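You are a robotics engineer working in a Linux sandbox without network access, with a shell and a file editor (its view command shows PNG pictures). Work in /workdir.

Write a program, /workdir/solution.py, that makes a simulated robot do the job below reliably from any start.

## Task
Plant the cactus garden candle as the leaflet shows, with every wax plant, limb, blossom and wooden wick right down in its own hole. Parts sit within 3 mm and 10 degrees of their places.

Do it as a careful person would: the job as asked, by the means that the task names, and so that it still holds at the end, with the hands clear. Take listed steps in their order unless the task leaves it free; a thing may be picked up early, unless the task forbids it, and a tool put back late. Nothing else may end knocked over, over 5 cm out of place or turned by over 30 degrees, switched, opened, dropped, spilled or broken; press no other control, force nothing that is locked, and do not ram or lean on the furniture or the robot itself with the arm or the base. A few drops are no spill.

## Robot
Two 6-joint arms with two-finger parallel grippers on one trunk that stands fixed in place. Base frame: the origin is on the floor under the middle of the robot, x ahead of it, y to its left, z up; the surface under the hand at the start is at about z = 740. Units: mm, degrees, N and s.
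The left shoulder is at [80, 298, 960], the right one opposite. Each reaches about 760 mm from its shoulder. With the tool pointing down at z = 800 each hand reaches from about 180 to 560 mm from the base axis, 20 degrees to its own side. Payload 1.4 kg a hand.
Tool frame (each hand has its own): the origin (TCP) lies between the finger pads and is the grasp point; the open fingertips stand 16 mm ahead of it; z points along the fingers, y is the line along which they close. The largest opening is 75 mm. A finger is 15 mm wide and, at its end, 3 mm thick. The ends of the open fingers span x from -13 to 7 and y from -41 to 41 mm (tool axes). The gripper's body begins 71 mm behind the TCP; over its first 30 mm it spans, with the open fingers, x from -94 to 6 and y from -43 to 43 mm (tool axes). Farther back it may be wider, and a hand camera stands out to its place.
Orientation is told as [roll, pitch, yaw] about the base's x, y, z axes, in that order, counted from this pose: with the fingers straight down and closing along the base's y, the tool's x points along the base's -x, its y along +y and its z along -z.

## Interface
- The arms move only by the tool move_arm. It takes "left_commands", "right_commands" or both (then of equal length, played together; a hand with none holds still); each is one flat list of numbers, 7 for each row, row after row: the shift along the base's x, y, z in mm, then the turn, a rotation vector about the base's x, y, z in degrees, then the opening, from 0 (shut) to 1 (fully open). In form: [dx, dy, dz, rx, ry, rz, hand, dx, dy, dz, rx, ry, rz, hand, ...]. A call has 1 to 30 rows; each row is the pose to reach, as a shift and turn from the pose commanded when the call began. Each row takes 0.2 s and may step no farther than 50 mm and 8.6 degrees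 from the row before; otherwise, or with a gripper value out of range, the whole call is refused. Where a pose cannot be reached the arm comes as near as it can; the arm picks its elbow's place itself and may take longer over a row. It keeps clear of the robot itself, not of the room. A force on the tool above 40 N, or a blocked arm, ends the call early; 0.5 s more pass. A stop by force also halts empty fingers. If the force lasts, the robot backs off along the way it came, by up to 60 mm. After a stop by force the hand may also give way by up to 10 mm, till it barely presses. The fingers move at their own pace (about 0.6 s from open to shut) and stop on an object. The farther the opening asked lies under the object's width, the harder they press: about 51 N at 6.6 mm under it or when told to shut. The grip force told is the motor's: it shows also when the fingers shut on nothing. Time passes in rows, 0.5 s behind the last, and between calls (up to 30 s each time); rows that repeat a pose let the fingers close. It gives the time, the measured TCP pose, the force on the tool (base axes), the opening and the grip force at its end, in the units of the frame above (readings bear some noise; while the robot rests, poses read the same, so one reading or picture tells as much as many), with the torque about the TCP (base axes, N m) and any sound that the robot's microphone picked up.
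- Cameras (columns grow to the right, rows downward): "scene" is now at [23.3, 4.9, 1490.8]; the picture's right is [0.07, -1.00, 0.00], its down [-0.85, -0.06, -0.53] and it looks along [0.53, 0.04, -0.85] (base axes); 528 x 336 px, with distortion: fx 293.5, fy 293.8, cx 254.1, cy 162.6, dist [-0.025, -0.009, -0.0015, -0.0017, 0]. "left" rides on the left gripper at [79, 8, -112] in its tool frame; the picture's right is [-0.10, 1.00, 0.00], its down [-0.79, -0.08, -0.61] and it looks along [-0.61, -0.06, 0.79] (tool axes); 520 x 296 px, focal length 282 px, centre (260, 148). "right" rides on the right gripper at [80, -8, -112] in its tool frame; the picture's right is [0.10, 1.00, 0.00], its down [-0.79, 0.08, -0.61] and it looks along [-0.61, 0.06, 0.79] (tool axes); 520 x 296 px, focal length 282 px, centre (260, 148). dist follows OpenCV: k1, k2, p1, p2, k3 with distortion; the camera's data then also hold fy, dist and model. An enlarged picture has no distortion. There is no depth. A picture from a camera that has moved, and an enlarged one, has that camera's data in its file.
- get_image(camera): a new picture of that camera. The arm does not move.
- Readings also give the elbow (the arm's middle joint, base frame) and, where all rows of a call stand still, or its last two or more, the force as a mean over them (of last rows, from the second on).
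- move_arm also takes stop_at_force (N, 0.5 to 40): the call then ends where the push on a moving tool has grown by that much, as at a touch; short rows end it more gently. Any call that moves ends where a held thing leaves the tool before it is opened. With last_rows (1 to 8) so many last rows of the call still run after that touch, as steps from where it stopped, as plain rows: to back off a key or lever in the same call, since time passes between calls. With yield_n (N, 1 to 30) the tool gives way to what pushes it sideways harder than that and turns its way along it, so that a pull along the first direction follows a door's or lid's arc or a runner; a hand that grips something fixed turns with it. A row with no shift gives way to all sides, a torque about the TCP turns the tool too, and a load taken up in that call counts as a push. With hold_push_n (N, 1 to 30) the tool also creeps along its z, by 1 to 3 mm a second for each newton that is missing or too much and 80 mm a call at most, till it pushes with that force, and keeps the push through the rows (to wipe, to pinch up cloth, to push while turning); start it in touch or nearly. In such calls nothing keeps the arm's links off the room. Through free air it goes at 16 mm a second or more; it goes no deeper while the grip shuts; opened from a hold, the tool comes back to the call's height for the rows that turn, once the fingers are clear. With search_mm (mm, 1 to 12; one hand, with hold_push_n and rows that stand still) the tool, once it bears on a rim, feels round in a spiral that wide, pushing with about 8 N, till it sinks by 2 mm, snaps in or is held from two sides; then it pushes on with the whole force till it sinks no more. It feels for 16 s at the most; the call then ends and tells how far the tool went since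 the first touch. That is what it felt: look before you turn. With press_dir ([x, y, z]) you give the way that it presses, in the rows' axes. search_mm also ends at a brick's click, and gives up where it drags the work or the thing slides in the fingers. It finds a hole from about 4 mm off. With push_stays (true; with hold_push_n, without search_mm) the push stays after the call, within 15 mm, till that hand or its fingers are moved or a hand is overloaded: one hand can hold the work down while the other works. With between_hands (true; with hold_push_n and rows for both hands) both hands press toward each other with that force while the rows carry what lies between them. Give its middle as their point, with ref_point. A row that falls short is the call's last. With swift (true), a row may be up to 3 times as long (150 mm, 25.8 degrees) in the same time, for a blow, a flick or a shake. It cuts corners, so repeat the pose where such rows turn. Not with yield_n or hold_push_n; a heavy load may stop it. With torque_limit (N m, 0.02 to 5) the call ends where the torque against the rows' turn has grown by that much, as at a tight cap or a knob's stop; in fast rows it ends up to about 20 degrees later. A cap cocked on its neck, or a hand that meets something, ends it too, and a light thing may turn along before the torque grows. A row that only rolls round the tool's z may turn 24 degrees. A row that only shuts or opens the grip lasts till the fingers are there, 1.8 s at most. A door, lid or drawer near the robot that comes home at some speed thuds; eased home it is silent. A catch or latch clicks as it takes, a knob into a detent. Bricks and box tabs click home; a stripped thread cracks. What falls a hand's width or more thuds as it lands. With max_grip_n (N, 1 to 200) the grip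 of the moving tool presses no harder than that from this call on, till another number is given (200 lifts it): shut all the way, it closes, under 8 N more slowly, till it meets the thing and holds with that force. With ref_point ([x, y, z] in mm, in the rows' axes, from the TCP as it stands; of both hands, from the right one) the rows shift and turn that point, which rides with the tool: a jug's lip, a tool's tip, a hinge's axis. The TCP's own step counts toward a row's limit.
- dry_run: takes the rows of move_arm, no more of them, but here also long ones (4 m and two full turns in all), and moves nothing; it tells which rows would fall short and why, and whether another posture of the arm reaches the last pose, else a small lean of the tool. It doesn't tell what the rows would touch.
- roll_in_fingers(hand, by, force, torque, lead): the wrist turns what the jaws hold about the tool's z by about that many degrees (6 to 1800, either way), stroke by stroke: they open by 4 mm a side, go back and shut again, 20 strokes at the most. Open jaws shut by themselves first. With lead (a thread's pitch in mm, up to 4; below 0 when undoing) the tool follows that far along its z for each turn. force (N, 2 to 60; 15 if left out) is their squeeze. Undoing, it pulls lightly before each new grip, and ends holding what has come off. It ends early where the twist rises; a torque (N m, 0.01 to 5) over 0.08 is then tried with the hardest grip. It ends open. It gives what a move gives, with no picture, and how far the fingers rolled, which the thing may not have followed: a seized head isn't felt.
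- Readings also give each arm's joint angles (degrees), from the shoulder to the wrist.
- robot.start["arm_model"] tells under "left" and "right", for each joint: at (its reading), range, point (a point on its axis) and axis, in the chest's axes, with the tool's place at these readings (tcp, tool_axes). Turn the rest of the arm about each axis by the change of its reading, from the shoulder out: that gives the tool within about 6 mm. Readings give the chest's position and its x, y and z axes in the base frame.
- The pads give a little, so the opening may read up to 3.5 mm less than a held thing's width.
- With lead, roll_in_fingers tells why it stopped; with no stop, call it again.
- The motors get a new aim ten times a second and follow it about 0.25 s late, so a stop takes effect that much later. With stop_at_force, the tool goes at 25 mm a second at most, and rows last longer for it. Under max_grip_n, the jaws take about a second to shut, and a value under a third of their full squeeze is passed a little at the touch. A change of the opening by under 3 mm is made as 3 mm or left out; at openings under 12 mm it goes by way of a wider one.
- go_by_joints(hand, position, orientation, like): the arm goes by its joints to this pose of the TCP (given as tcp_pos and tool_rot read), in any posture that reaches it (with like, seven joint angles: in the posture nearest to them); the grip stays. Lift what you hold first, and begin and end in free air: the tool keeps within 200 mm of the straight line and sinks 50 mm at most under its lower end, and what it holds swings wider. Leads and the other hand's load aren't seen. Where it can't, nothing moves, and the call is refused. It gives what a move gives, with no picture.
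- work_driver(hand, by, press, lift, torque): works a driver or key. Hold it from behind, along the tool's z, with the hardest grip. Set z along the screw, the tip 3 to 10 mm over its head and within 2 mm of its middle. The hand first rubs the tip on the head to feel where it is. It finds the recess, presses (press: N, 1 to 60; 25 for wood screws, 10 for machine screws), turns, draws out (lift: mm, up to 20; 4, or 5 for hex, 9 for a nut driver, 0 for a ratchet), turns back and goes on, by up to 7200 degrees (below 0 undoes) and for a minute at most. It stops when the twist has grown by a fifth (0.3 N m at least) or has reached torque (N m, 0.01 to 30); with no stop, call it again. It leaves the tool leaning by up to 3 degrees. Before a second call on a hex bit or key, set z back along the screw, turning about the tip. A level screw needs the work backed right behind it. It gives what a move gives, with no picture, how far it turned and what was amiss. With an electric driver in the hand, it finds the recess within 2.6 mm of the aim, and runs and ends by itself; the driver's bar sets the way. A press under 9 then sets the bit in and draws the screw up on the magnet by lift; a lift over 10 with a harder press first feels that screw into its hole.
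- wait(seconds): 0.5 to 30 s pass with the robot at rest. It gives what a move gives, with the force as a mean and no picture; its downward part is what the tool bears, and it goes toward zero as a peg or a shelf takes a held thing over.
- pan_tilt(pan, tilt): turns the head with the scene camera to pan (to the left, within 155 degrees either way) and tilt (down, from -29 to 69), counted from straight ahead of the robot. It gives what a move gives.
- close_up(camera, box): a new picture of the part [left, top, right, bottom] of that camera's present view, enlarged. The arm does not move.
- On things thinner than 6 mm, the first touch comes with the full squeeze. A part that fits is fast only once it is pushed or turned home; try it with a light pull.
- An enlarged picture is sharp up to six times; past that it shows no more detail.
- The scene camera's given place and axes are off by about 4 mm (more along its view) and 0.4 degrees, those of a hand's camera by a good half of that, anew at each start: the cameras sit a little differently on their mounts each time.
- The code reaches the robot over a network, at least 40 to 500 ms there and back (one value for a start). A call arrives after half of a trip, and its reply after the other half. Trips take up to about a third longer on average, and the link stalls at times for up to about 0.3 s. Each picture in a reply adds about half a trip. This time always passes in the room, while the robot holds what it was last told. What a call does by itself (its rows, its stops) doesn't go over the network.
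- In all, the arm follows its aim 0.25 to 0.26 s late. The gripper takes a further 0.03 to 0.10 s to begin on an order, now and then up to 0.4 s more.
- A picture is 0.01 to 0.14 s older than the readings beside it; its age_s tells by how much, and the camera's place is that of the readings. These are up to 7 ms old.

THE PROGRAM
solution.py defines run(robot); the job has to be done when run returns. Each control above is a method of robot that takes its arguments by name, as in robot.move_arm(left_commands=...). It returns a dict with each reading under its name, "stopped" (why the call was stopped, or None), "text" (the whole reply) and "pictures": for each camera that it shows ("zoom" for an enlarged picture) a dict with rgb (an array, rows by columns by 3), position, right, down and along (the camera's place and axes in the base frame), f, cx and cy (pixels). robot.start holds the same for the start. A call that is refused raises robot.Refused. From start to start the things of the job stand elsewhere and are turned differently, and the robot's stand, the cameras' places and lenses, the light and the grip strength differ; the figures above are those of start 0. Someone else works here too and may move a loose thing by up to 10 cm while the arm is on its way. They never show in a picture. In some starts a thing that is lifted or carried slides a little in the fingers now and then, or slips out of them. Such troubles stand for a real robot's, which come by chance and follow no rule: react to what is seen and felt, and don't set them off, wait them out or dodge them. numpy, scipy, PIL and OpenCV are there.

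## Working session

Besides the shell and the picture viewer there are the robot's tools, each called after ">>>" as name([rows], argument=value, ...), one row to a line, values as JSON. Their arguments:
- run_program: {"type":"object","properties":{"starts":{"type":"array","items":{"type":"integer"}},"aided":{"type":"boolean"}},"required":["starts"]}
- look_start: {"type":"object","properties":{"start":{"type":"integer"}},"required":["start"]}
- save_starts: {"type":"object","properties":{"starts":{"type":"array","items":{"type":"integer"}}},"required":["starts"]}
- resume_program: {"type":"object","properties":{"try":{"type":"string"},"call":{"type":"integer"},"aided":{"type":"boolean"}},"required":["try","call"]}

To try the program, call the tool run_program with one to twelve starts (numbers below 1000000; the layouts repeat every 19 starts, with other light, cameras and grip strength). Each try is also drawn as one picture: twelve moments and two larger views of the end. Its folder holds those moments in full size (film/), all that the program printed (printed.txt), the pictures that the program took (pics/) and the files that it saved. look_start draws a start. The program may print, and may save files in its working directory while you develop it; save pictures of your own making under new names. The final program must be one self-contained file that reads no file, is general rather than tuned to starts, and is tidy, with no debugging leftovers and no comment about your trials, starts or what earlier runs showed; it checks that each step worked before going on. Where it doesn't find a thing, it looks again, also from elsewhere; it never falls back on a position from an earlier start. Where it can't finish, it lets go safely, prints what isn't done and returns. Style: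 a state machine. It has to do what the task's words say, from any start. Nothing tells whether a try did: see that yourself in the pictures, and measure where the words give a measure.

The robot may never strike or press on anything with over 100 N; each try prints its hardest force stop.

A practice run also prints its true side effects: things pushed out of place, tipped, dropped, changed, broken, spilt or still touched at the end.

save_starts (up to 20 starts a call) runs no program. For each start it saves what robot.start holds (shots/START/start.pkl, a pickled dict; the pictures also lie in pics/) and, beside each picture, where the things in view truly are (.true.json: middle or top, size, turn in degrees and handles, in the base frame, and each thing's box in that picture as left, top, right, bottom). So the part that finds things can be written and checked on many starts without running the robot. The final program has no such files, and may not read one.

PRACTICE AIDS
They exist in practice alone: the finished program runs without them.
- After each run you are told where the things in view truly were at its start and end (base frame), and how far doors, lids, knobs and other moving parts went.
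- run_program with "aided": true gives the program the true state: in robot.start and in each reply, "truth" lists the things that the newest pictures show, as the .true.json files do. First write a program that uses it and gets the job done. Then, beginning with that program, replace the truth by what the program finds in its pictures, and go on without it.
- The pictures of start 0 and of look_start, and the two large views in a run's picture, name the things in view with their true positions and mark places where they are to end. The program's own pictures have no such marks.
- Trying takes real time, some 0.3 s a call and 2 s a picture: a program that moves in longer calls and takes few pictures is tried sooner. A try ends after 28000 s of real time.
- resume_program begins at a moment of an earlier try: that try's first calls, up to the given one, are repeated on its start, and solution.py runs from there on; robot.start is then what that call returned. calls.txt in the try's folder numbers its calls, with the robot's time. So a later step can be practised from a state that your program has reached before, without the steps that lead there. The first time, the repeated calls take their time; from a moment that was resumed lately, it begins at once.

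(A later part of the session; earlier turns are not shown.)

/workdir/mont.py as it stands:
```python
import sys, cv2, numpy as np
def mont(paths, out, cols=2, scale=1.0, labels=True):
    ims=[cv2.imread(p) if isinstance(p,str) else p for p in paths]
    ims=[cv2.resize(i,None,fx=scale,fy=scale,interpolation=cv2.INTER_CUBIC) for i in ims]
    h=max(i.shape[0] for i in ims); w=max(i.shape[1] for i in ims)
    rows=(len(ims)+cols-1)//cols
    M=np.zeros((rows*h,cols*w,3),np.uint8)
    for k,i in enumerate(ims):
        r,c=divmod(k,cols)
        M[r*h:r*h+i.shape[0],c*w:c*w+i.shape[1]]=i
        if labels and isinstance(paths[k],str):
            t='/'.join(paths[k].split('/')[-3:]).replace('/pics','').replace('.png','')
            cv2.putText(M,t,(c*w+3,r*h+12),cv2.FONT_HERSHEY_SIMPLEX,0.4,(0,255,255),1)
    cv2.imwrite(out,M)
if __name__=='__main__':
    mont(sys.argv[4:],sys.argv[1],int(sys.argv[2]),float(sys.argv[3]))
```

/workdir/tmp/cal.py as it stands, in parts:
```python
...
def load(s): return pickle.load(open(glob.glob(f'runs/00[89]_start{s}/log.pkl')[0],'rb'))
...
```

```bash
cd /workdir; cat tmp/ps.txt; R=$(ls -d runs/*|tail -1); head -c 3000 $R/printed.txt;  python3 - <<EOF
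import pickle,cv2
from mont import mont
L=pickle.load(open('$R/log.pkl','rb'))
mont([l['pic']['rgb'][:,:,::-1].copy() for l in L if l['tag'] in('finger','ownz','prox')],'tmp/a.png',3,1)
EOF
```

```text
USER       PID %CPU %MEM    VSZ   RSS TTY      STAT START   TIME COMMAND
root         1  0.5  0.3  65936 13544 ?        S<Ll 04:16   0:06 /process_api --firecracker-init --addr 0.0.0.0:2024 --max-ws-buffer-size 32768 --block-local-connections --log-vsock-port 5002 --contro
agent      444  0.0  0.1   5876  4856 ?        Ss   04:16   0:00 bash /dev/fd/3
agent     1904  0.0  0.1   7112  4240 ?        R    04:35   0:00 ps aux --sort=-rss
/workdir/runs/010_start9 True
(array([-27.31,   9.38,  94.92,  75.52,  -0.36, -27.41]), np.float64(12.483325024487826)) [27.3, 9.5, 0.0, 94.9, 75.5, 89.7, 27.4]
(array([-33.95,   4.78, 100.62,  74.07,  -0.61, -33.86]), np.float64(13.930151814837757)) [-34.0, 4.8, 0.0, 100.6, 74.1, 90.6, -33.9]
err [-2.5  1.7  1.1] [-2.5, -0.6, 0.5]
0 [[-1.2 -0.2  1.1  0.5  0.9  1.   1.   1.   0.   0.  -1.3 -1.3 -2.2 -2.  -1.9 -2.1]
 [ 1.2  1.4  1.2  0.9  0.8  0.9  1.   0.9  0.7  0.6 -0.2 -0.2  0.8 -0.1 -0.3  0.4]
 [ 1.1  2.1  2.9  1.1  1.6  1.7  1.7  1.7  0.2  0.2 -1.8 -2.1 -2.3 -3.2 -3.4 -2.7]]
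1 [[-1.6 -1.5 -1.5 -1.3 -0.2 -0.2 -0.1  0.2 -0.2  0.   0.   0.1  0.1  0.1  0.   0. ]
 [-0.4  0.1  0.1  1.7  1.4  1.5  1.4  0.   1.1  0.6  0.3  0.1  0.1  0.   0.   0. ]
 [-2.6 -2.1 -2.1 -0.3  1.2  1.2  1.2  0.6  0.7  0.3  0.2  0.2  0.2  0.2  0.2  0.1]]
2 [[-0.9 -0.9 -1.1 -1.1 -0.9 -0.9 -0.9 -0.4 -0.7 -0.7 -0.3 -0.3 -0.4 -0.4 -0.3 -0.3]
 [ 0.   0.1  0.   0.   0.   0.1  0.1 -0.7 -0.5 -0.6 -0.5 -0.5 -0.2 -0.3 -0.4 -0.4]
 [-1.1 -1.1 -0.9 -1.1  0.3  0.4  0.3  0.3  0.1 -0.1  0.1  0.2 -1.3 -1.3 -1.1 -0.9]]
[-0.2 -0.4 -0.8]
[ 0.  -0.7  0.7] [-4.7, -3.0, -0.6] 66.7
[ 0.2 -0.1  3.1] [-0.8, 0.2, 0.2] 67.8
[0.4 0.1 4.1] [0.1, 0.6, 0.3] 68.9
[-0.4 -0.5  3.4] [0.0, 0.2, 0.5] 70.0
[-0.1  0.   4.4] [-0.2, -0.6, 0.4] 71.1
[-0.8 -0.1  2.9] [0.9, -0.1, 0.4] 72.2
[ 0.6 -0.3  5.4] [3.6, 2.0, 0.8] 73.4
[-0.5 -0.3  3.2] [1.0, 0.7, 0.4] 74.5
gap 75.0
gap 0.0
gap 75.0
gap 0.0
gap 75.0
gap 45.0
gap 23.0
gap 0.0
unreachable [-14.44  12.11 139.33 -26.19 -72.49 123.99]
30 [411.3  31.9 954.1] [400.4 -40.3 957.6] [-1.3, 0.5, -0.7]
10 [410.1  12.2 952.1] [400.4 -40.3 957.6] [-0.7, 1.3, 0.3]
-10 [410.4  -6.8 952.1] [400.5 -40.5 957.6] [-1.7, 0.0, 0.1]
-20 [413.8 -12.7 952.1] [403.2 -43.5 957.3] [-0.4, 2.9, 1.3]
-30 [417.5 -18.1 951.6] [407.4 -47.3 956.2] [-1.0, 5.1, 0.1]
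-40 [421.8 -24.4 949.4] [411.7 -51.9 953.4] [-0.6, 7.6, -0.2]
ce: 0.0
right_joint angles: [15.3, 14.8, 0.0, 124.4, -16.9, 21.9, -30.0]
right_elbow: [144.0, -277.0, 1215.0]
left joints allow a turn about the tool's z of: [10.0, -220.0]
chest position: [0.1, -0.0, 960.1]
chest axes: [[1.0, 0.0, 0.0], [0.0, 1.0, 0.0], [0.0, 0.0, 1.0]]
head pan, tilt: [-0.1, 51.9]
```

View /workdir/tmp/a.png

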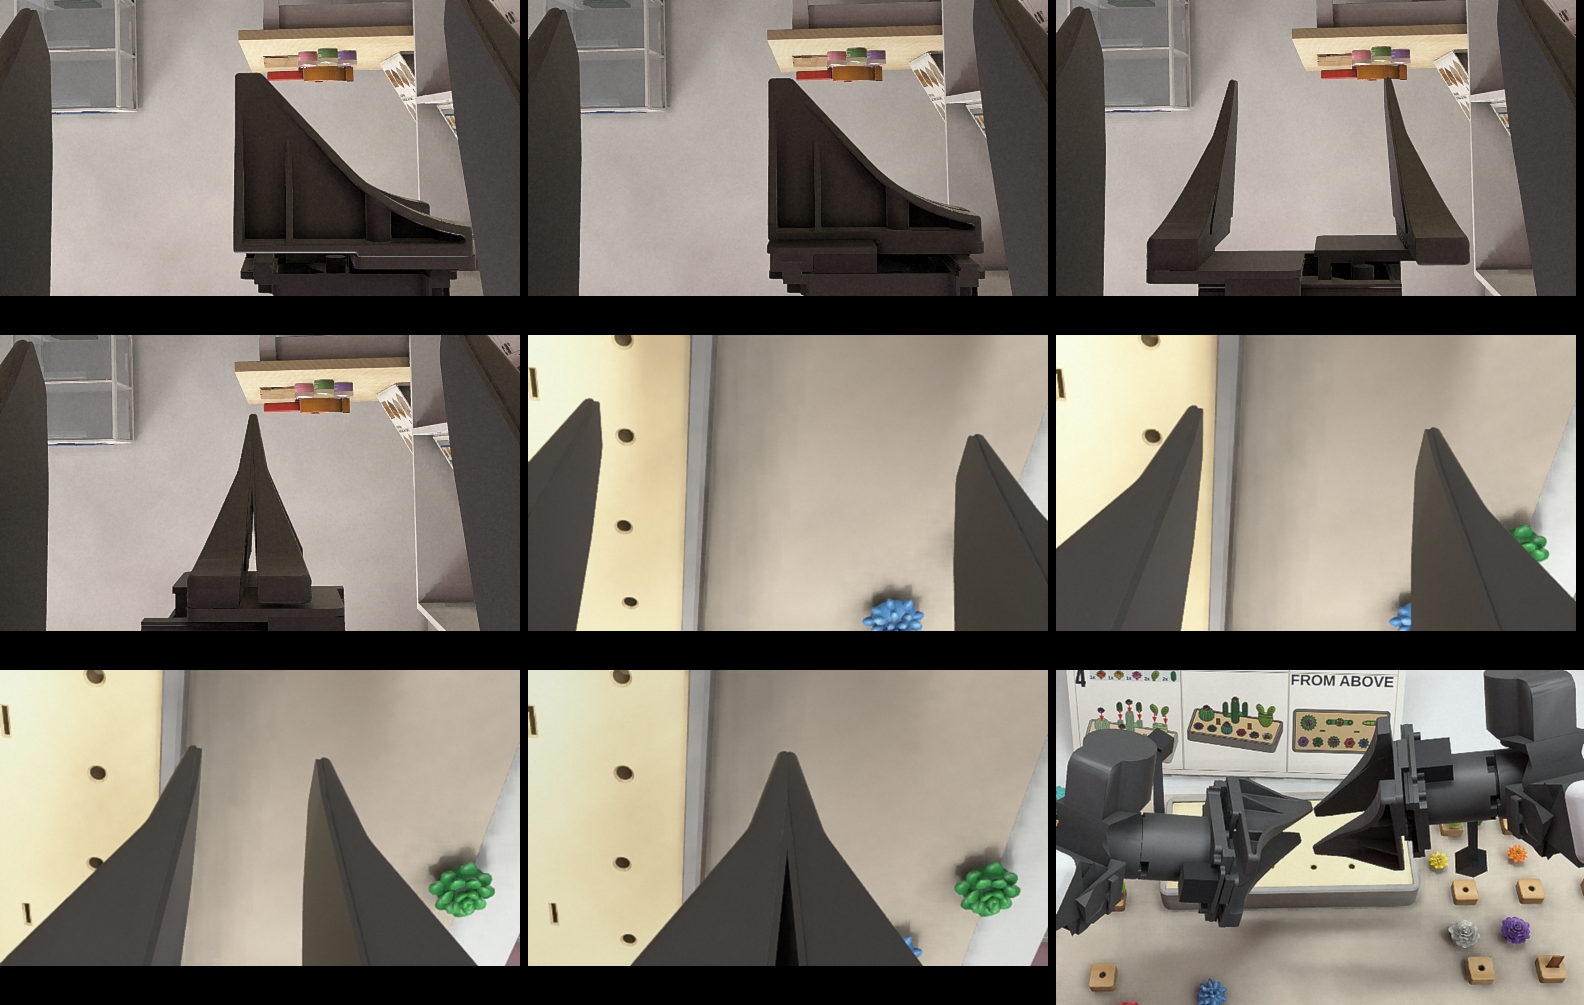

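```bash
cd /workdir && ls && cat src/head.py src/kin.py src/dev1.py
```

```text
mont.py
pics
runs
shots
solution.py
src
start0
tmp
import pickle, time
import cv2
import numpy as np
from scipy import ndimage
from scipy.spatial.transform import Rotation
# ---------------------------------------------------------------- geometry
def rotation(v):
    return cv2.Rodrigues(np.asarray(v, float))[0]


def rotvec(R):
    return Rotation.from_matrix(R).as_rotvec()


def axis_turn(axis, degrees):
    """Rotation matrices about axis 0, 1 or 2, one for each of the angles."""
    a = np.radians(np.asarray(degrees, float))
    R = np.zeros(a.shape + (3, 3))
    i, j = (axis + 1) % 3, (axis + 2) % 3
    R[..., axis, axis] = 1
    R[..., i, i] = R[..., j, j] = np.cos(a)
    R[..., j, i] = np.sin(a)
    R[..., i, j] = -np.sin(a)
    return R


def frame(R=np.eye(3), p=(0, 0, 0)):
    R, p = np.asarray(R, float), np.asarray(p, float)
    T = np.zeros(np.broadcast_shapes(R.shape[:-2], p.shape[:-1]) + (4, 4))
    T[..., :3, :3], T[..., :3, 3], T[..., 3, 3] = R, p, 1
    return T


def inverse(T):
    Rt = np.swapaxes(T[..., :3, :3], -1, -2)
    return frame(Rt, -(Rt @ T[..., :3, 3:])[..., 0])


def apply(T, X):
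    X = np.asarray(X, float)
    if X.ndim == 1:
        return T[..., :3, :3] @ X + T[..., :3, 3]
    return X @ np.swapaxes(T[..., :3, :3], -1, -2) + T[..., None, :3, 3]


def shifted(T, d):
    T = T.copy()
    T[..., :3, 3] += d
    return T


def twist(x):
    """The frame of a small shift x[:3] in mm and turn x[3:] in degrees."""
    return frame(rotation(np.radians(x[3:6])), x[:3])


def unit(v):
    return v / np.linalg.norm(v, axis=-1, keepdims=True)


def apart(A, B):
    """Distance in mm and angle in degrees between two frames."""
    return (np.linalg.norm(A[:3, 3] - B[:3, 3]),
            np.degrees(np.linalg.norm(rotvec(A[:3, :3].T @ B[:3, :3]))))


def blend(A, B, t):
    R = rotation(t * rotvec(B[:3, :3] @ A[:3, :3].T)) @ A[:3, :3]
    return frame(R, A[:3, 3] + t * (B[:3, 3] - A[:3, 3]))


def tool_turn(heading, lean, roll=0.0):
    """Tool axes with the fingers leaning from straight down toward a heading."""
    return axis_turn(2, heading) @ axis_turn(1, -np.asarray(lean, float)) @ DOWN @ axis_turn(2, roll)


# -------------------------------------------------------------- kinematics
DOWN = np.diag([-1.0, 1.0, -1.0])
SIDE = {"left": 1, "right": -1}
OTHER = {"left": "right", "right": "left"}
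UPPER_ARM, FOREARM, FOREARM_BEND, WRIST_LINK = 264.0, 252.24, 13.76, 74.0
WRIST_TO_TCP = np.array([44.03, 0.0, 166.3])
FLANGE = np.array([[0.0, 0, 1], [0, 1, 0], [-1, 0, 0]])
LOW = np.array([-120.0, -88, 17, -88, -88, -118])
HIGH = np.array([120.0, 118, 175, 88, 88, 118])


def forward(hand, q, links=False):
    """Tool frames for joints (heading, shoulder, elbow, wrist pitch, yaw, roll)."""
    q = np.asarray(q, float)
    Rz = axis_turn(2, q[..., 0])
    fore = q[..., 1] + q[..., 2] - 90
    Rw = Rz @ axis_turn(1, fore + q[..., 3])
    shoulder = np.array([60.0, 300.0 * SIDE[hand], 960.0]) + 20 * Rz[..., 0]
    elbow = shoulder + UPPER_ARM * (Rz @ axis_turn(1, q[..., 1]))[..., 2]
    wrist = elbow + FOREARM * (Rz @ axis_turn(1, fore - FOREARM_BEND))[..., 0]
    centre = wrist + WRIST_LINK * Rw[..., 0]
    R = Rw @ axis_turn(2, q[..., 4]) @ axis_turn(0, q[..., 5]) @ FLANGE
    T = frame(R, centre + R @ WRIST_TO_TCP)
    return (T, (shoulder, elbow, wrist, centre, Rw[..., 2])) if links else T


def backward(hand, T):
    """Joints for tool frames, and the degrees that they keep from their ends."""
    R = T[..., :3, :3]
    c = T[..., :3, 3] - R @ WRIST_TO_TCP - np.array([60.0, 300.0 * SIDE[hand], 960.0])
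    heading = np.degrees(np.arctan2(c[..., 1], c[..., 0]))
    M = axis_turn(2, -heading) @ R @ FLANGE.T
    yaw = np.degrees(np.arcsin(np.clip(M[..., 1, 0], -1, 1)))
    pitch = np.arctan2(-M[..., 2, 0], M[..., 0, 0])
    roll = np.degrees(np.arctan2(-M[..., 1, 2], M[..., 1, 1]))
    r = np.hypot(c[..., 0], c[..., 1]) - 20 - WRIST_LINK * np.cos(pitch)
    z = c[..., 2] + WRIST_LINK * np.sin(pitch)
    cos = (r * r + z * z - UPPER_ARM ** 2 - FOREARM ** 2) / (2 * UPPER_ARM * FOREARM)
    bend = np.arccos(np.clip(cos, -1, 1))
    shoulder = np.degrees(np.arctan2(r, z) - np.arctan2(FOREARM * np.sin(bend), UPPER_ARM + FOREARM * np.cos(bend)))
    elbow = np.degrees(bend) + FOREARM_BEND
    q = np.stack([heading, shoulder, elbow, np.degrees(pitch) - shoulder - elbow + 90, yaw, roll], -1)
    return q, np.minimum(q - LOW, HIGH - q).min(-1) - 100 * np.maximum(cos - 1, 0)


def read_pose(reply, hand):
    R = Rotation.from_euler("xyz", reply[hand + "_tool_rot"], degrees=True).as_matrix()
    return frame(R @ DOWN, reply[hand + "_tcp_pos"])
np.set_printoptions(precision=2,suppress=True,linewidth=170)
PARKQ={h:np.array([32*SIDE[h],-40,130,85,0,0.]) for h in SIDE}
class Bot:
    def __init__(s,robot):
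        s.robot=robot; s.r=dict(robot.start); s.log=[]; s.grip={'left':1,'right':1}
        s.cmd={h:s.pose(h) for h in SIDE}
    def call(s,name,**k):
        r=getattr(s.robot,name)(**k); s.r.update(r); return r
    def pose(s,h): return read_pose(s.r,h)
    def rows(s,h,Ts,**k):
        for i in range(0,len(Ts),30):
            A0=s.cmd[h]; rows=[]
            for A in Ts[i:i+30]: rows+=[*(A[:3,3]-A0[:3,3]),*np.degrees(rotvec(A[:3,:3]@A0[:3,:3].T)),s.grip[h]]
            r=s.call('move_arm',**{h+'_commands':[float(x) for x in rows]},**k); s.cmd[h]=A
            if r['stopped']: print('stopped',r['stopped']); s.cmd[h]=s.pose(h); break
        return r
    def line(s,h,G,step=40,hold=1,grip=None,**k):
        if grip is not None: s.grip[h]=grip
        d,a=apart(s.cmd[h],G); n=int(max(d/step,a/8))+1
        return s.rows(h,[blend(s.cmd[h],G,min(1,(i+1)/n)) for i in range(n+hold)],**k)
    def joint(s,h,q,hold=1):
        if np.shape(q)==(4,4):
            q,m=backward(h,q)
            if m<0: print('unreachable',q)
        q0=backward(h,s.cmd[h])[0]; n=1
        while True:
            Ts=forward(h,np.linspace(q0,q,n+1))
            if all(d<45 and a<8 for d,a in map(apart,Ts,Ts[1:])): break
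            n+=1
        return s.rows(h,list(Ts[1:])+[Ts[-1]]*hold)
    def shot(s,cam,box=None,tag=''):
        r=s.call('get_image',camera=cam) if box is None else s.call('close_up',camera=cam,box=[float(b) for b in box])
        p=r['pictures'][cam if box is None else 'zoom']
        s.log.append(dict(tag=tag,cam=cam,pic=p,r={k:v for k,v in s.r.items() if k not in('pictures','text','arm_model')}))
        return p
    def save(s): pickle.dump(s.log,open('log.pkl','wb'))
def proj(p,X):
    d=np.asarray(X,float)-p['position']; z=d@p['along']
    return np.array([p['cx']+p['f']*(d@p['right'])/z,p['cy']+p['f']*(d@p['down'])/z]).T
def boxat(uv,zoom,cam):
    W,H=(528,336) if cam=='scene' else (520,296)
    w,h=W/zoom/2,H/zoom/2
    u=np.clip(uv[0],w,W-w); v=np.clip(uv[1],h,H-h)
    return [u-w,v-h,u+w,v+h]
def tool(p,az=0,lean=0,roll=0): return frame(tool_turn(az,lean,roll),p)
```

```bash
cd /workdir && cat tmp/cal.py tmp/cal2.py tmp/cal4.py; cat mont.py; ls runs tmp
```

```text
import sys,glob; sys.path.insert(0,'src')
from kin0 import *
from scipy import ndimage as ni
from scipy.optimize import least_squares
np.set_printoptions(precision=2,suppress=True,linewidth=170)
def load(s): return pickle.load(open(glob.glob(f'runs/00[89]_start{s}/log.pkl')[0],'rb'))
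def holes(rgb):
    im=cv2.GaussianBlur(rgb.astype(np.float32),(0,0),0.6)
    g=im.mean(2)
    bg=cv2.morphologyEx(im,cv2.MORPH_CLOSE,cv2.getStructuringElement(cv2.MORPH_ELLIPSE,(19,19)))
    gb=bg.mean(2)
    wax=(bg[...,1]-bg[...,2]>0.09*bg[...,1])&(gb>140)&(bg[...,0]-bg[...,1]<0.16*bg[...,0])
    d=1-g/gb
    lab,n=ni.label((d>0.13))
    out=[]
    for i,sl in enumerate(ni.find_objects(lab)):
        if sl[0].stop-sl[0].start>25 or sl[1].stop-sl[1].start>30: continue
        y0,y1,x0,x1=sl[0].start-3,sl[0].stop+3,sl[1].start-3,sl[1].stop+3
        if min(y0,x0)<0 or y1>g.shape[0] or x1>g.shape[1]: continue
        m=lab[y0:y1,x0:x1]==i+1
        if m.sum()<5: continue
        md=ni.binary_dilation(m,iterations=2); ring=ni.binary_dilation(m,iterations=3)&~md
        if not wax[y0:y1,x0:x1][ring].all() or d[y0:y1,x0:x1][ring].max()>0.12: continue
        w=np.clip(d[y0:y1,x0:x1]-0.04,0,0.45)*md
        cy,cx=ni.center_of_mass(w); out.append((x0+cx+0.5,y0+cy+0.5))
    return np.array(out).reshape(-1,2)
def cam(p):
    R=np.array([p['right'],p['down'],p['along']]).T; u,_,vt=np.linalg.svd(R); return T(u@vt,p['position'])
def proj(p,C,X):
    Y=(X-C[:3,3])@C[:3,:3]; return np.c_[p['cx']+p['f']*Y[:,0]/Y[:,2],p['cy']+p['f']*Y[:,1]/Y[:,2]]
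def bp(p,C,uv,z):
    d=np.c_[(uv[:,0]-p['cx'])/p['f'],(uv[:,1]-p['cy'])/p['f'],np.ones(len(uv))]@C[:3,:3].T
    return C[:3,3]+d*((z-C[2,3])/d[:,2])[:,None]
H=np.array([[29,102],[32,10],[32,-90],[6,60],[6,-43],[-31,117],[-31,73],[-29,25],[-31,-23],[-31,-66],[-31,-110]],float)
if __name__=='__main__':
    A=[]
    for s in range(19):
        L=load(s); C0=L[-1]['C']; p=[l for l in L if l['tag']=='trough'][0]['pic']
        X=bp(p,cam(p),holes(p['rgb']),781)[:,:2]-C0[:2]
        Y=X-X.mean(0)+H.mean(0)
        j=[np.argmin(np.linalg.norm(Y-h,axis=1)) for h in H]; X=X[j]
        a=np.degrees(np.arctan2(*(X[5]-X[10])))
        print(s,len(Y),X.mean(0),'ang %.2f len %.1f'%(a,np.linalg.norm(X[5]-X[10])),'f %.0f'%L[0]['pic']['f'],p['position'])
        A.append(X)
    print(np.mean(A,0))
import sys; sys.path.insert(0,'tmp')
from cal import *
def match(p,C,uv,C0,tolrot=15):
    X=bp(p,C,uv,781)[:,:2]-C0[:2]
    best=(0,)
    for i in range(len(X)):
      for j in range(i):
        dx=complex(*(X[i]-X[j]))
        if abs(dx)<60: continue
        for a in range(11):
          if np.linalg.norm(X[i]-H[a])>55: continue
          for b in range(11):
            if a==b: continue
            k=dx/complex(*(H[a]-H[b]))
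            if abs(abs(k)-1)>0.12 or abs(np.angle(k))>np.radians(tolrot): continue
            Z=(H@[1,1j]-complex(*H[a]))*k+complex(*X[i])
            D=np.abs(Z[:,None]-(X@[1,1j])[None]); m=D.min(1)<5
            sc=m.sum()-D.min(1)[m].mean()/5
            if sc>best[0]: best=(sc,np.where(m)[0],D.argmin(1)[m])
    return best
def pnp(p,C,X,uv):
    f=lambda x:(proj(p,C@T(rv(x[3:]),x[:3]),X)-uv).ravel()
    r=least_squares(f,np.zeros(6),x_scale=[1,1,1,.004,.004,.004]); return C@T(rv(r.x[3:]),r.x[:3]),np.sqrt(np.mean(r.fun**2))
obs=[]
for s in range(19):
    L=load(s); C0=L[-1]['C']
    for l in L:
        if l['tag'] in ('trough','cal'):
            p=l['pic']; uv=holes(p['rgb']); m=match(p,cam(p),uv,C0)
            if m[0]>5.2:
                p={k:v for k,v in p.items() if k!='rgb'}
                obs.append(dict(s=s,cam=l['cam'],p=p,idx=m[1],uv=uv[m[2]],r=l['r'],C0=C0,model=L[-1]['model']))
print(len(obs))
H3=np.c_[H,np.zeros(11)]
for it in range(12):
    acc=[[] for _ in H]
    for o in obs:
        C=cam(o['p']); C[:3,3]-=[*o['C0'][:2],781]
        o['C'],o['e']=pnp(o['p'],o.get('C',C),H3[o['idx']],o['uv'])
        if o['e']<1.5 and len(o['idx'])>=8:
            for i,x in zip(o['idx'],bp(o['p'],o['C'],o['uv'],0)): acc[i].append(x)
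    H3=np.array([np.median(a,0) for a in acc])
print(H3,np.percentile([o['e'] for o in obs],[10,50,90,100]))
for o in obs:
    if o['cam']=='scene':
        X=bp(o['p'],cam(o['p']),o['uv'],781)-o['C0']; Z=H3[o['idx']]
        a=(X-X.mean(0))@[1,1j,0]; b=(Z-Z.mean(0))@[1,1j,0]; k=(a*b.conj()).sum()/(abs(b)**2).sum()
        print(o['s'],len(Z),(X-Z).mean(0)[:2],'%.3f %.2f'%(abs(k),np.degrees(np.angle(k))),'e %.2f'%o['e'])
pickle.dump((obs,H3),open('tmp/obs.pkl','wb'))
import sys; sys.path.insert(0,'tmp')
from cal import *
obs,H3=pickle.load(open('tmp/obs.pkl','rb'))
H3=(H3-[0,4.8,0])*1.003
def fit(s,mode):
    O=[o for o in obs if o['s']==s and o['cam']!='scene']
    KK={h:Kin(O[0]['model'][h]) for h in ('left','right')}
    for o in O:
        h=o['cam'];K=KK[h]
        o['P']=pose(o['r'],h); o['M']=np.linalg.inv(o['P'])@cam(o['p'])
        o['q']=K.ik(o['P'],np.array(o['r'][h+'_joint angles'])[IDX])[0]
        A,J,P=K.fk(o['q'],True); o['A']=A; o['J']=J
        g=np.array([0,0,-1.]); com=[(P[1]+P[2])/2,(P[2]+P[3])/2,P[3],(A@[-44,0,-100,1])[:3]]; m=[1.4,1.0,0.6,0.9]
        o['tau']=np.array([sum(mm*np.cross(c-P[j],g)@J[3:,j] for k,(mm,c) in enumerate(zip(m,com)) if k>=[0,0,1,3,3,3][j]) for j in range(6)])*0.0098
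    n=6+6+3+1
    sig=np.r_[[1,1,1,2,2,2],[2,2,2,.3,.3,.3] if mode<2 else [3,3,3,2,2,2],[.1,.2,.5] if mode>=1 else [1e-4]*3,0.003]
    def f(x):
        out=[]
        W=T(rv([0,0,np.radians(x[3])]),[*(O[0]['C0'][:2]+x[:2]),781+x[2]])
        for o in O:
            y=x[4:4+n] if o['cam']=='left' else x[4+n:]
            dq=y[:6].copy(); dq[1:4]+=y[12:15]*o['tau'][1:4]
            K=KK[o['cam']]
            C=K.fk(o['q']+dq)@np.linalg.inv(o['A'])@o['P']@o['M']@T(rv(np.radians(y[9:12])),y[6:9])
            p=dict(o['p']); p['f']*=1+y[15]
            out.append((proj(p,C,H3[o['idx']]@W[:3,:3].T+W[:3,3])-o['uv']).ravel()/0.5)
        out.append(x/np.r_[5,5,2,1,sig,sig]); return np.concatenate(out)
    r=least_squares(f,np.zeros(4+2*n),max_nfev=6)
    return r.x,np.sqrt(np.mean(r.fun[:-len(r.x)]**2))*0.5
for s in (2,3,4,7,9,13,16,18):
    for mode in (0,1,2):
        x,e=fit(s,mode); print(s,mode,'e %.2f'%e,x[:4],x[4:20] if mode else '',x[20:] if mode else '',sep=' ')
import sys, cv2, numpy as np
def mont(paths, out, cols=2, scale=1.0, labels=True):
    ims=[cv2.imread(p) if isinstance(p,str) else p for p in paths]
    ims=[cv2.resize(i,None,fx=scale,fy=scale,interpolation=cv2.INTER_CUBIC) for i in ims]
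    h=max(i.shape[0] for i in ims); w=max(i.shape[1] for i in ims)
    rows=(len(ims)+cols-1)//cols
    M=np.zeros((rows*h,cols*w,3),np.uint8)
    for k,i in enumerate(ims):
        r,c=divmod(k,cols)
        M[r*h:r*h+i.shape[0],c*w:c*w+i.shape[1]]=i
        if labels and isinstance(paths[k],str):
            t='/'.join(paths[k].split('/')[-3:]).replace('/pics','').replace('.png','')
            cv2.putText(M,t,(c*w+3,r*h+12),cv2.FONT_HERSHEY_SIMPLEX,0.4,(0,255,255),1)
    cv2.imwrite(out,M)
if __name__=='__main__':
    mont(sys.argv[4:],sys.argv[1],int(sys.argv[2]),float(sys.argv[3]))
runs:
002_start1
003_start7
004_start7
005_start7
006_start5
007_start0
007_start1
007_start2
007_start3
008_start0
008_start1
008_start2
008_start3
008_start4
008_start5
008_start6
008_start7
008_start8
008_start9
009_start10
009_start11
009_start12
009_start13
009_start14
009_start15
009_start16
009_start17
009_start18
010_start9

tmp:
a.png
b.png
cal.py
cal2.py
cal3.py
cal4.py
e.py
obs.pkl
ps.txt
t1.py
t2.py
t3.py
```

View /workdir/start0/pics/000_scene.png

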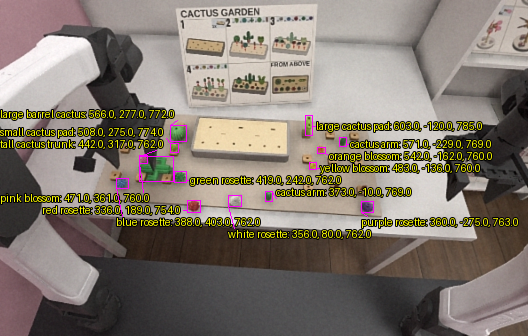

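```bash
cd /workdir && python mont.py tmp/a.png 2 1.6 runs/004_start7/pics/00[2-5]_zoom.png; ls runs/004_start7 runs/004_start7/pics; cat shots/0/pics/*scene.true.json | head -60
```

```text
runs/004_start7:
calls.txt
film
film.png
pics
printed.txt
solution.py

runs/004_start7/pics:
000_left.json
000_left.png
000_right.json
000_right.png
000_scene.json
000_scene.png
002_zoom.json
002_zoom.png
003_zoom.json
003_zoom.png
004_zoom.json
004_zoom.png
005_zoom.json
005_zoom.png
011_left.json
011_left.png
{"time_s": 0.0, "things": [{"name": "large barrel cactus", "centre": [566.0, 277.0, 772.0], "size": [48.0, 48.0, 47.0], "yaw": -113.0, "tilt": 0, "foot_top_z": [749.0, 796.0], "box": [170, 125, 186, 141]}, {"name": "tall cactus trunk", "centre": [442.0, 317.0, 762.0], "size": [81.0, 26.0, 96.0], "yaw": -179.0, "tilt": 90, "foot_top_z": [749.0, 775.0], "box": [139, 156, 173, 181]}, {"name": "large cactus pad", "centre": [603.0, -120.0, 785.0], "size": [48.0, 14.0, 62.0], "yaw": 0.0, "tilt": 0, "foot_top_z": [754.0, 816.0], "box": [305, 115, 312, 135]}, {"name": "cactus arm", "centre": [373.0, -10.0, 769.0], "size": [17.0, 17.0, 40.0], "yaw": -68.0, "tilt": 0, "foot_top_z": [749.0, 789.0], "box": [265, 191, 272, 201]}, {"name": "cactus arm", "centre": [571.0, -229.0, 769.0], "size": [17.0, 17.0, 40.0], "yaw": 14.0, "tilt": 0, "foot_top_z": [749.0, 789.0], "box": [339, 137, 346, 146]}, {"name": "small cactus pad", "centre": [508.0, 275.0, 774.0], "size": [25.0, 10.0, 41.0], "yaw": -90.0, "tilt": 0, "foot_top_z": [754.0, 795.0], "box": [170, 143, 178, 152]}, {"name": "small cactus pad", "centre": [508.0, 350.0, 774.0], "size": [25.0, 10.0, 41.0], "yaw": -90.0, "tilt": 0, "foot_top_z": [754.0, 795.0]}, {"name": "pink blossom", "centre": [471.0, 361.0, 760.0], "size": [22.0, 22.0,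 22.0], "yaw": 155.0, "tilt": 0, "foot_top_z": [749.0, 771.0], "box": [139, 155, 147, 163]}, {"name": "yellow blossom", "centre": [483.0, -136.0, 760.0], "size": [22.0, 22.0, 22.0], "yaw": 163.0, "tilt": 0, "foot_top_z": [749.0, 771.0], "box": [309, 162, 316, 169]}, {"name": "orange blossom", "centre": [542.0, -162.0, 760.0], "size": [22.0, 22.0, 22.0], "yaw": 151.0, "tilt": 0, "foot_top_z": [749.0, 771.0], "box": [317, 147, 325, 153]}, {"name": "purple rosette", "centre": [360.0, -275.0, 763.0], "size": [29.0, 29.0, 27.0], "yaw": 54.0, "tilt": 0, "foot_top_z": [749.0, 776.0], "box": [361, 201, 373, 212]}, {"name": "green rosette", "centre": [419.0, 242.0, 762.0], "size": [29.0, 29.0, 27.0], "yaw": 21.0, "tilt": 0, "foot_top_z": [749.0, 776.0], "box": [174, 171, 186, 182]}, {"name": "red rosette", "centre": [336.0, 189.0, 754.0], "size": [29.0, 29.0, 27.0], "yaw": 136.0, "tilt": 0, "foot_top_z": [740.0, 767.0], "box": [187, 200, 200, 212]}, {"name": "blue rosette", "centre": [388.0, 403.0, 762.0], "size": [29.0, 29.0, 26.0], "yaw": -4.0, "tilt": 0, "foot_top_z": [749.0, 775.0], "box": [116, 178, 128, 188]}, {"name": "white rosette", "centre": [356.0, 80.0, 762.0], "size": [29.0, 29.0, 27.0], "yaw": 33.0, "tilt": 0, "foot_top_z": [749.0, 776.0], "box": [228, 195, 241, 206]}, {"name": "wooden wick", "centre": [413.0, -195.0, 769.0], "size": [12.0, 2.0, 34.0], "yaw": -90.0, "tilt": 0, "foot_top_z": [752.0, 786.0]}]}
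```

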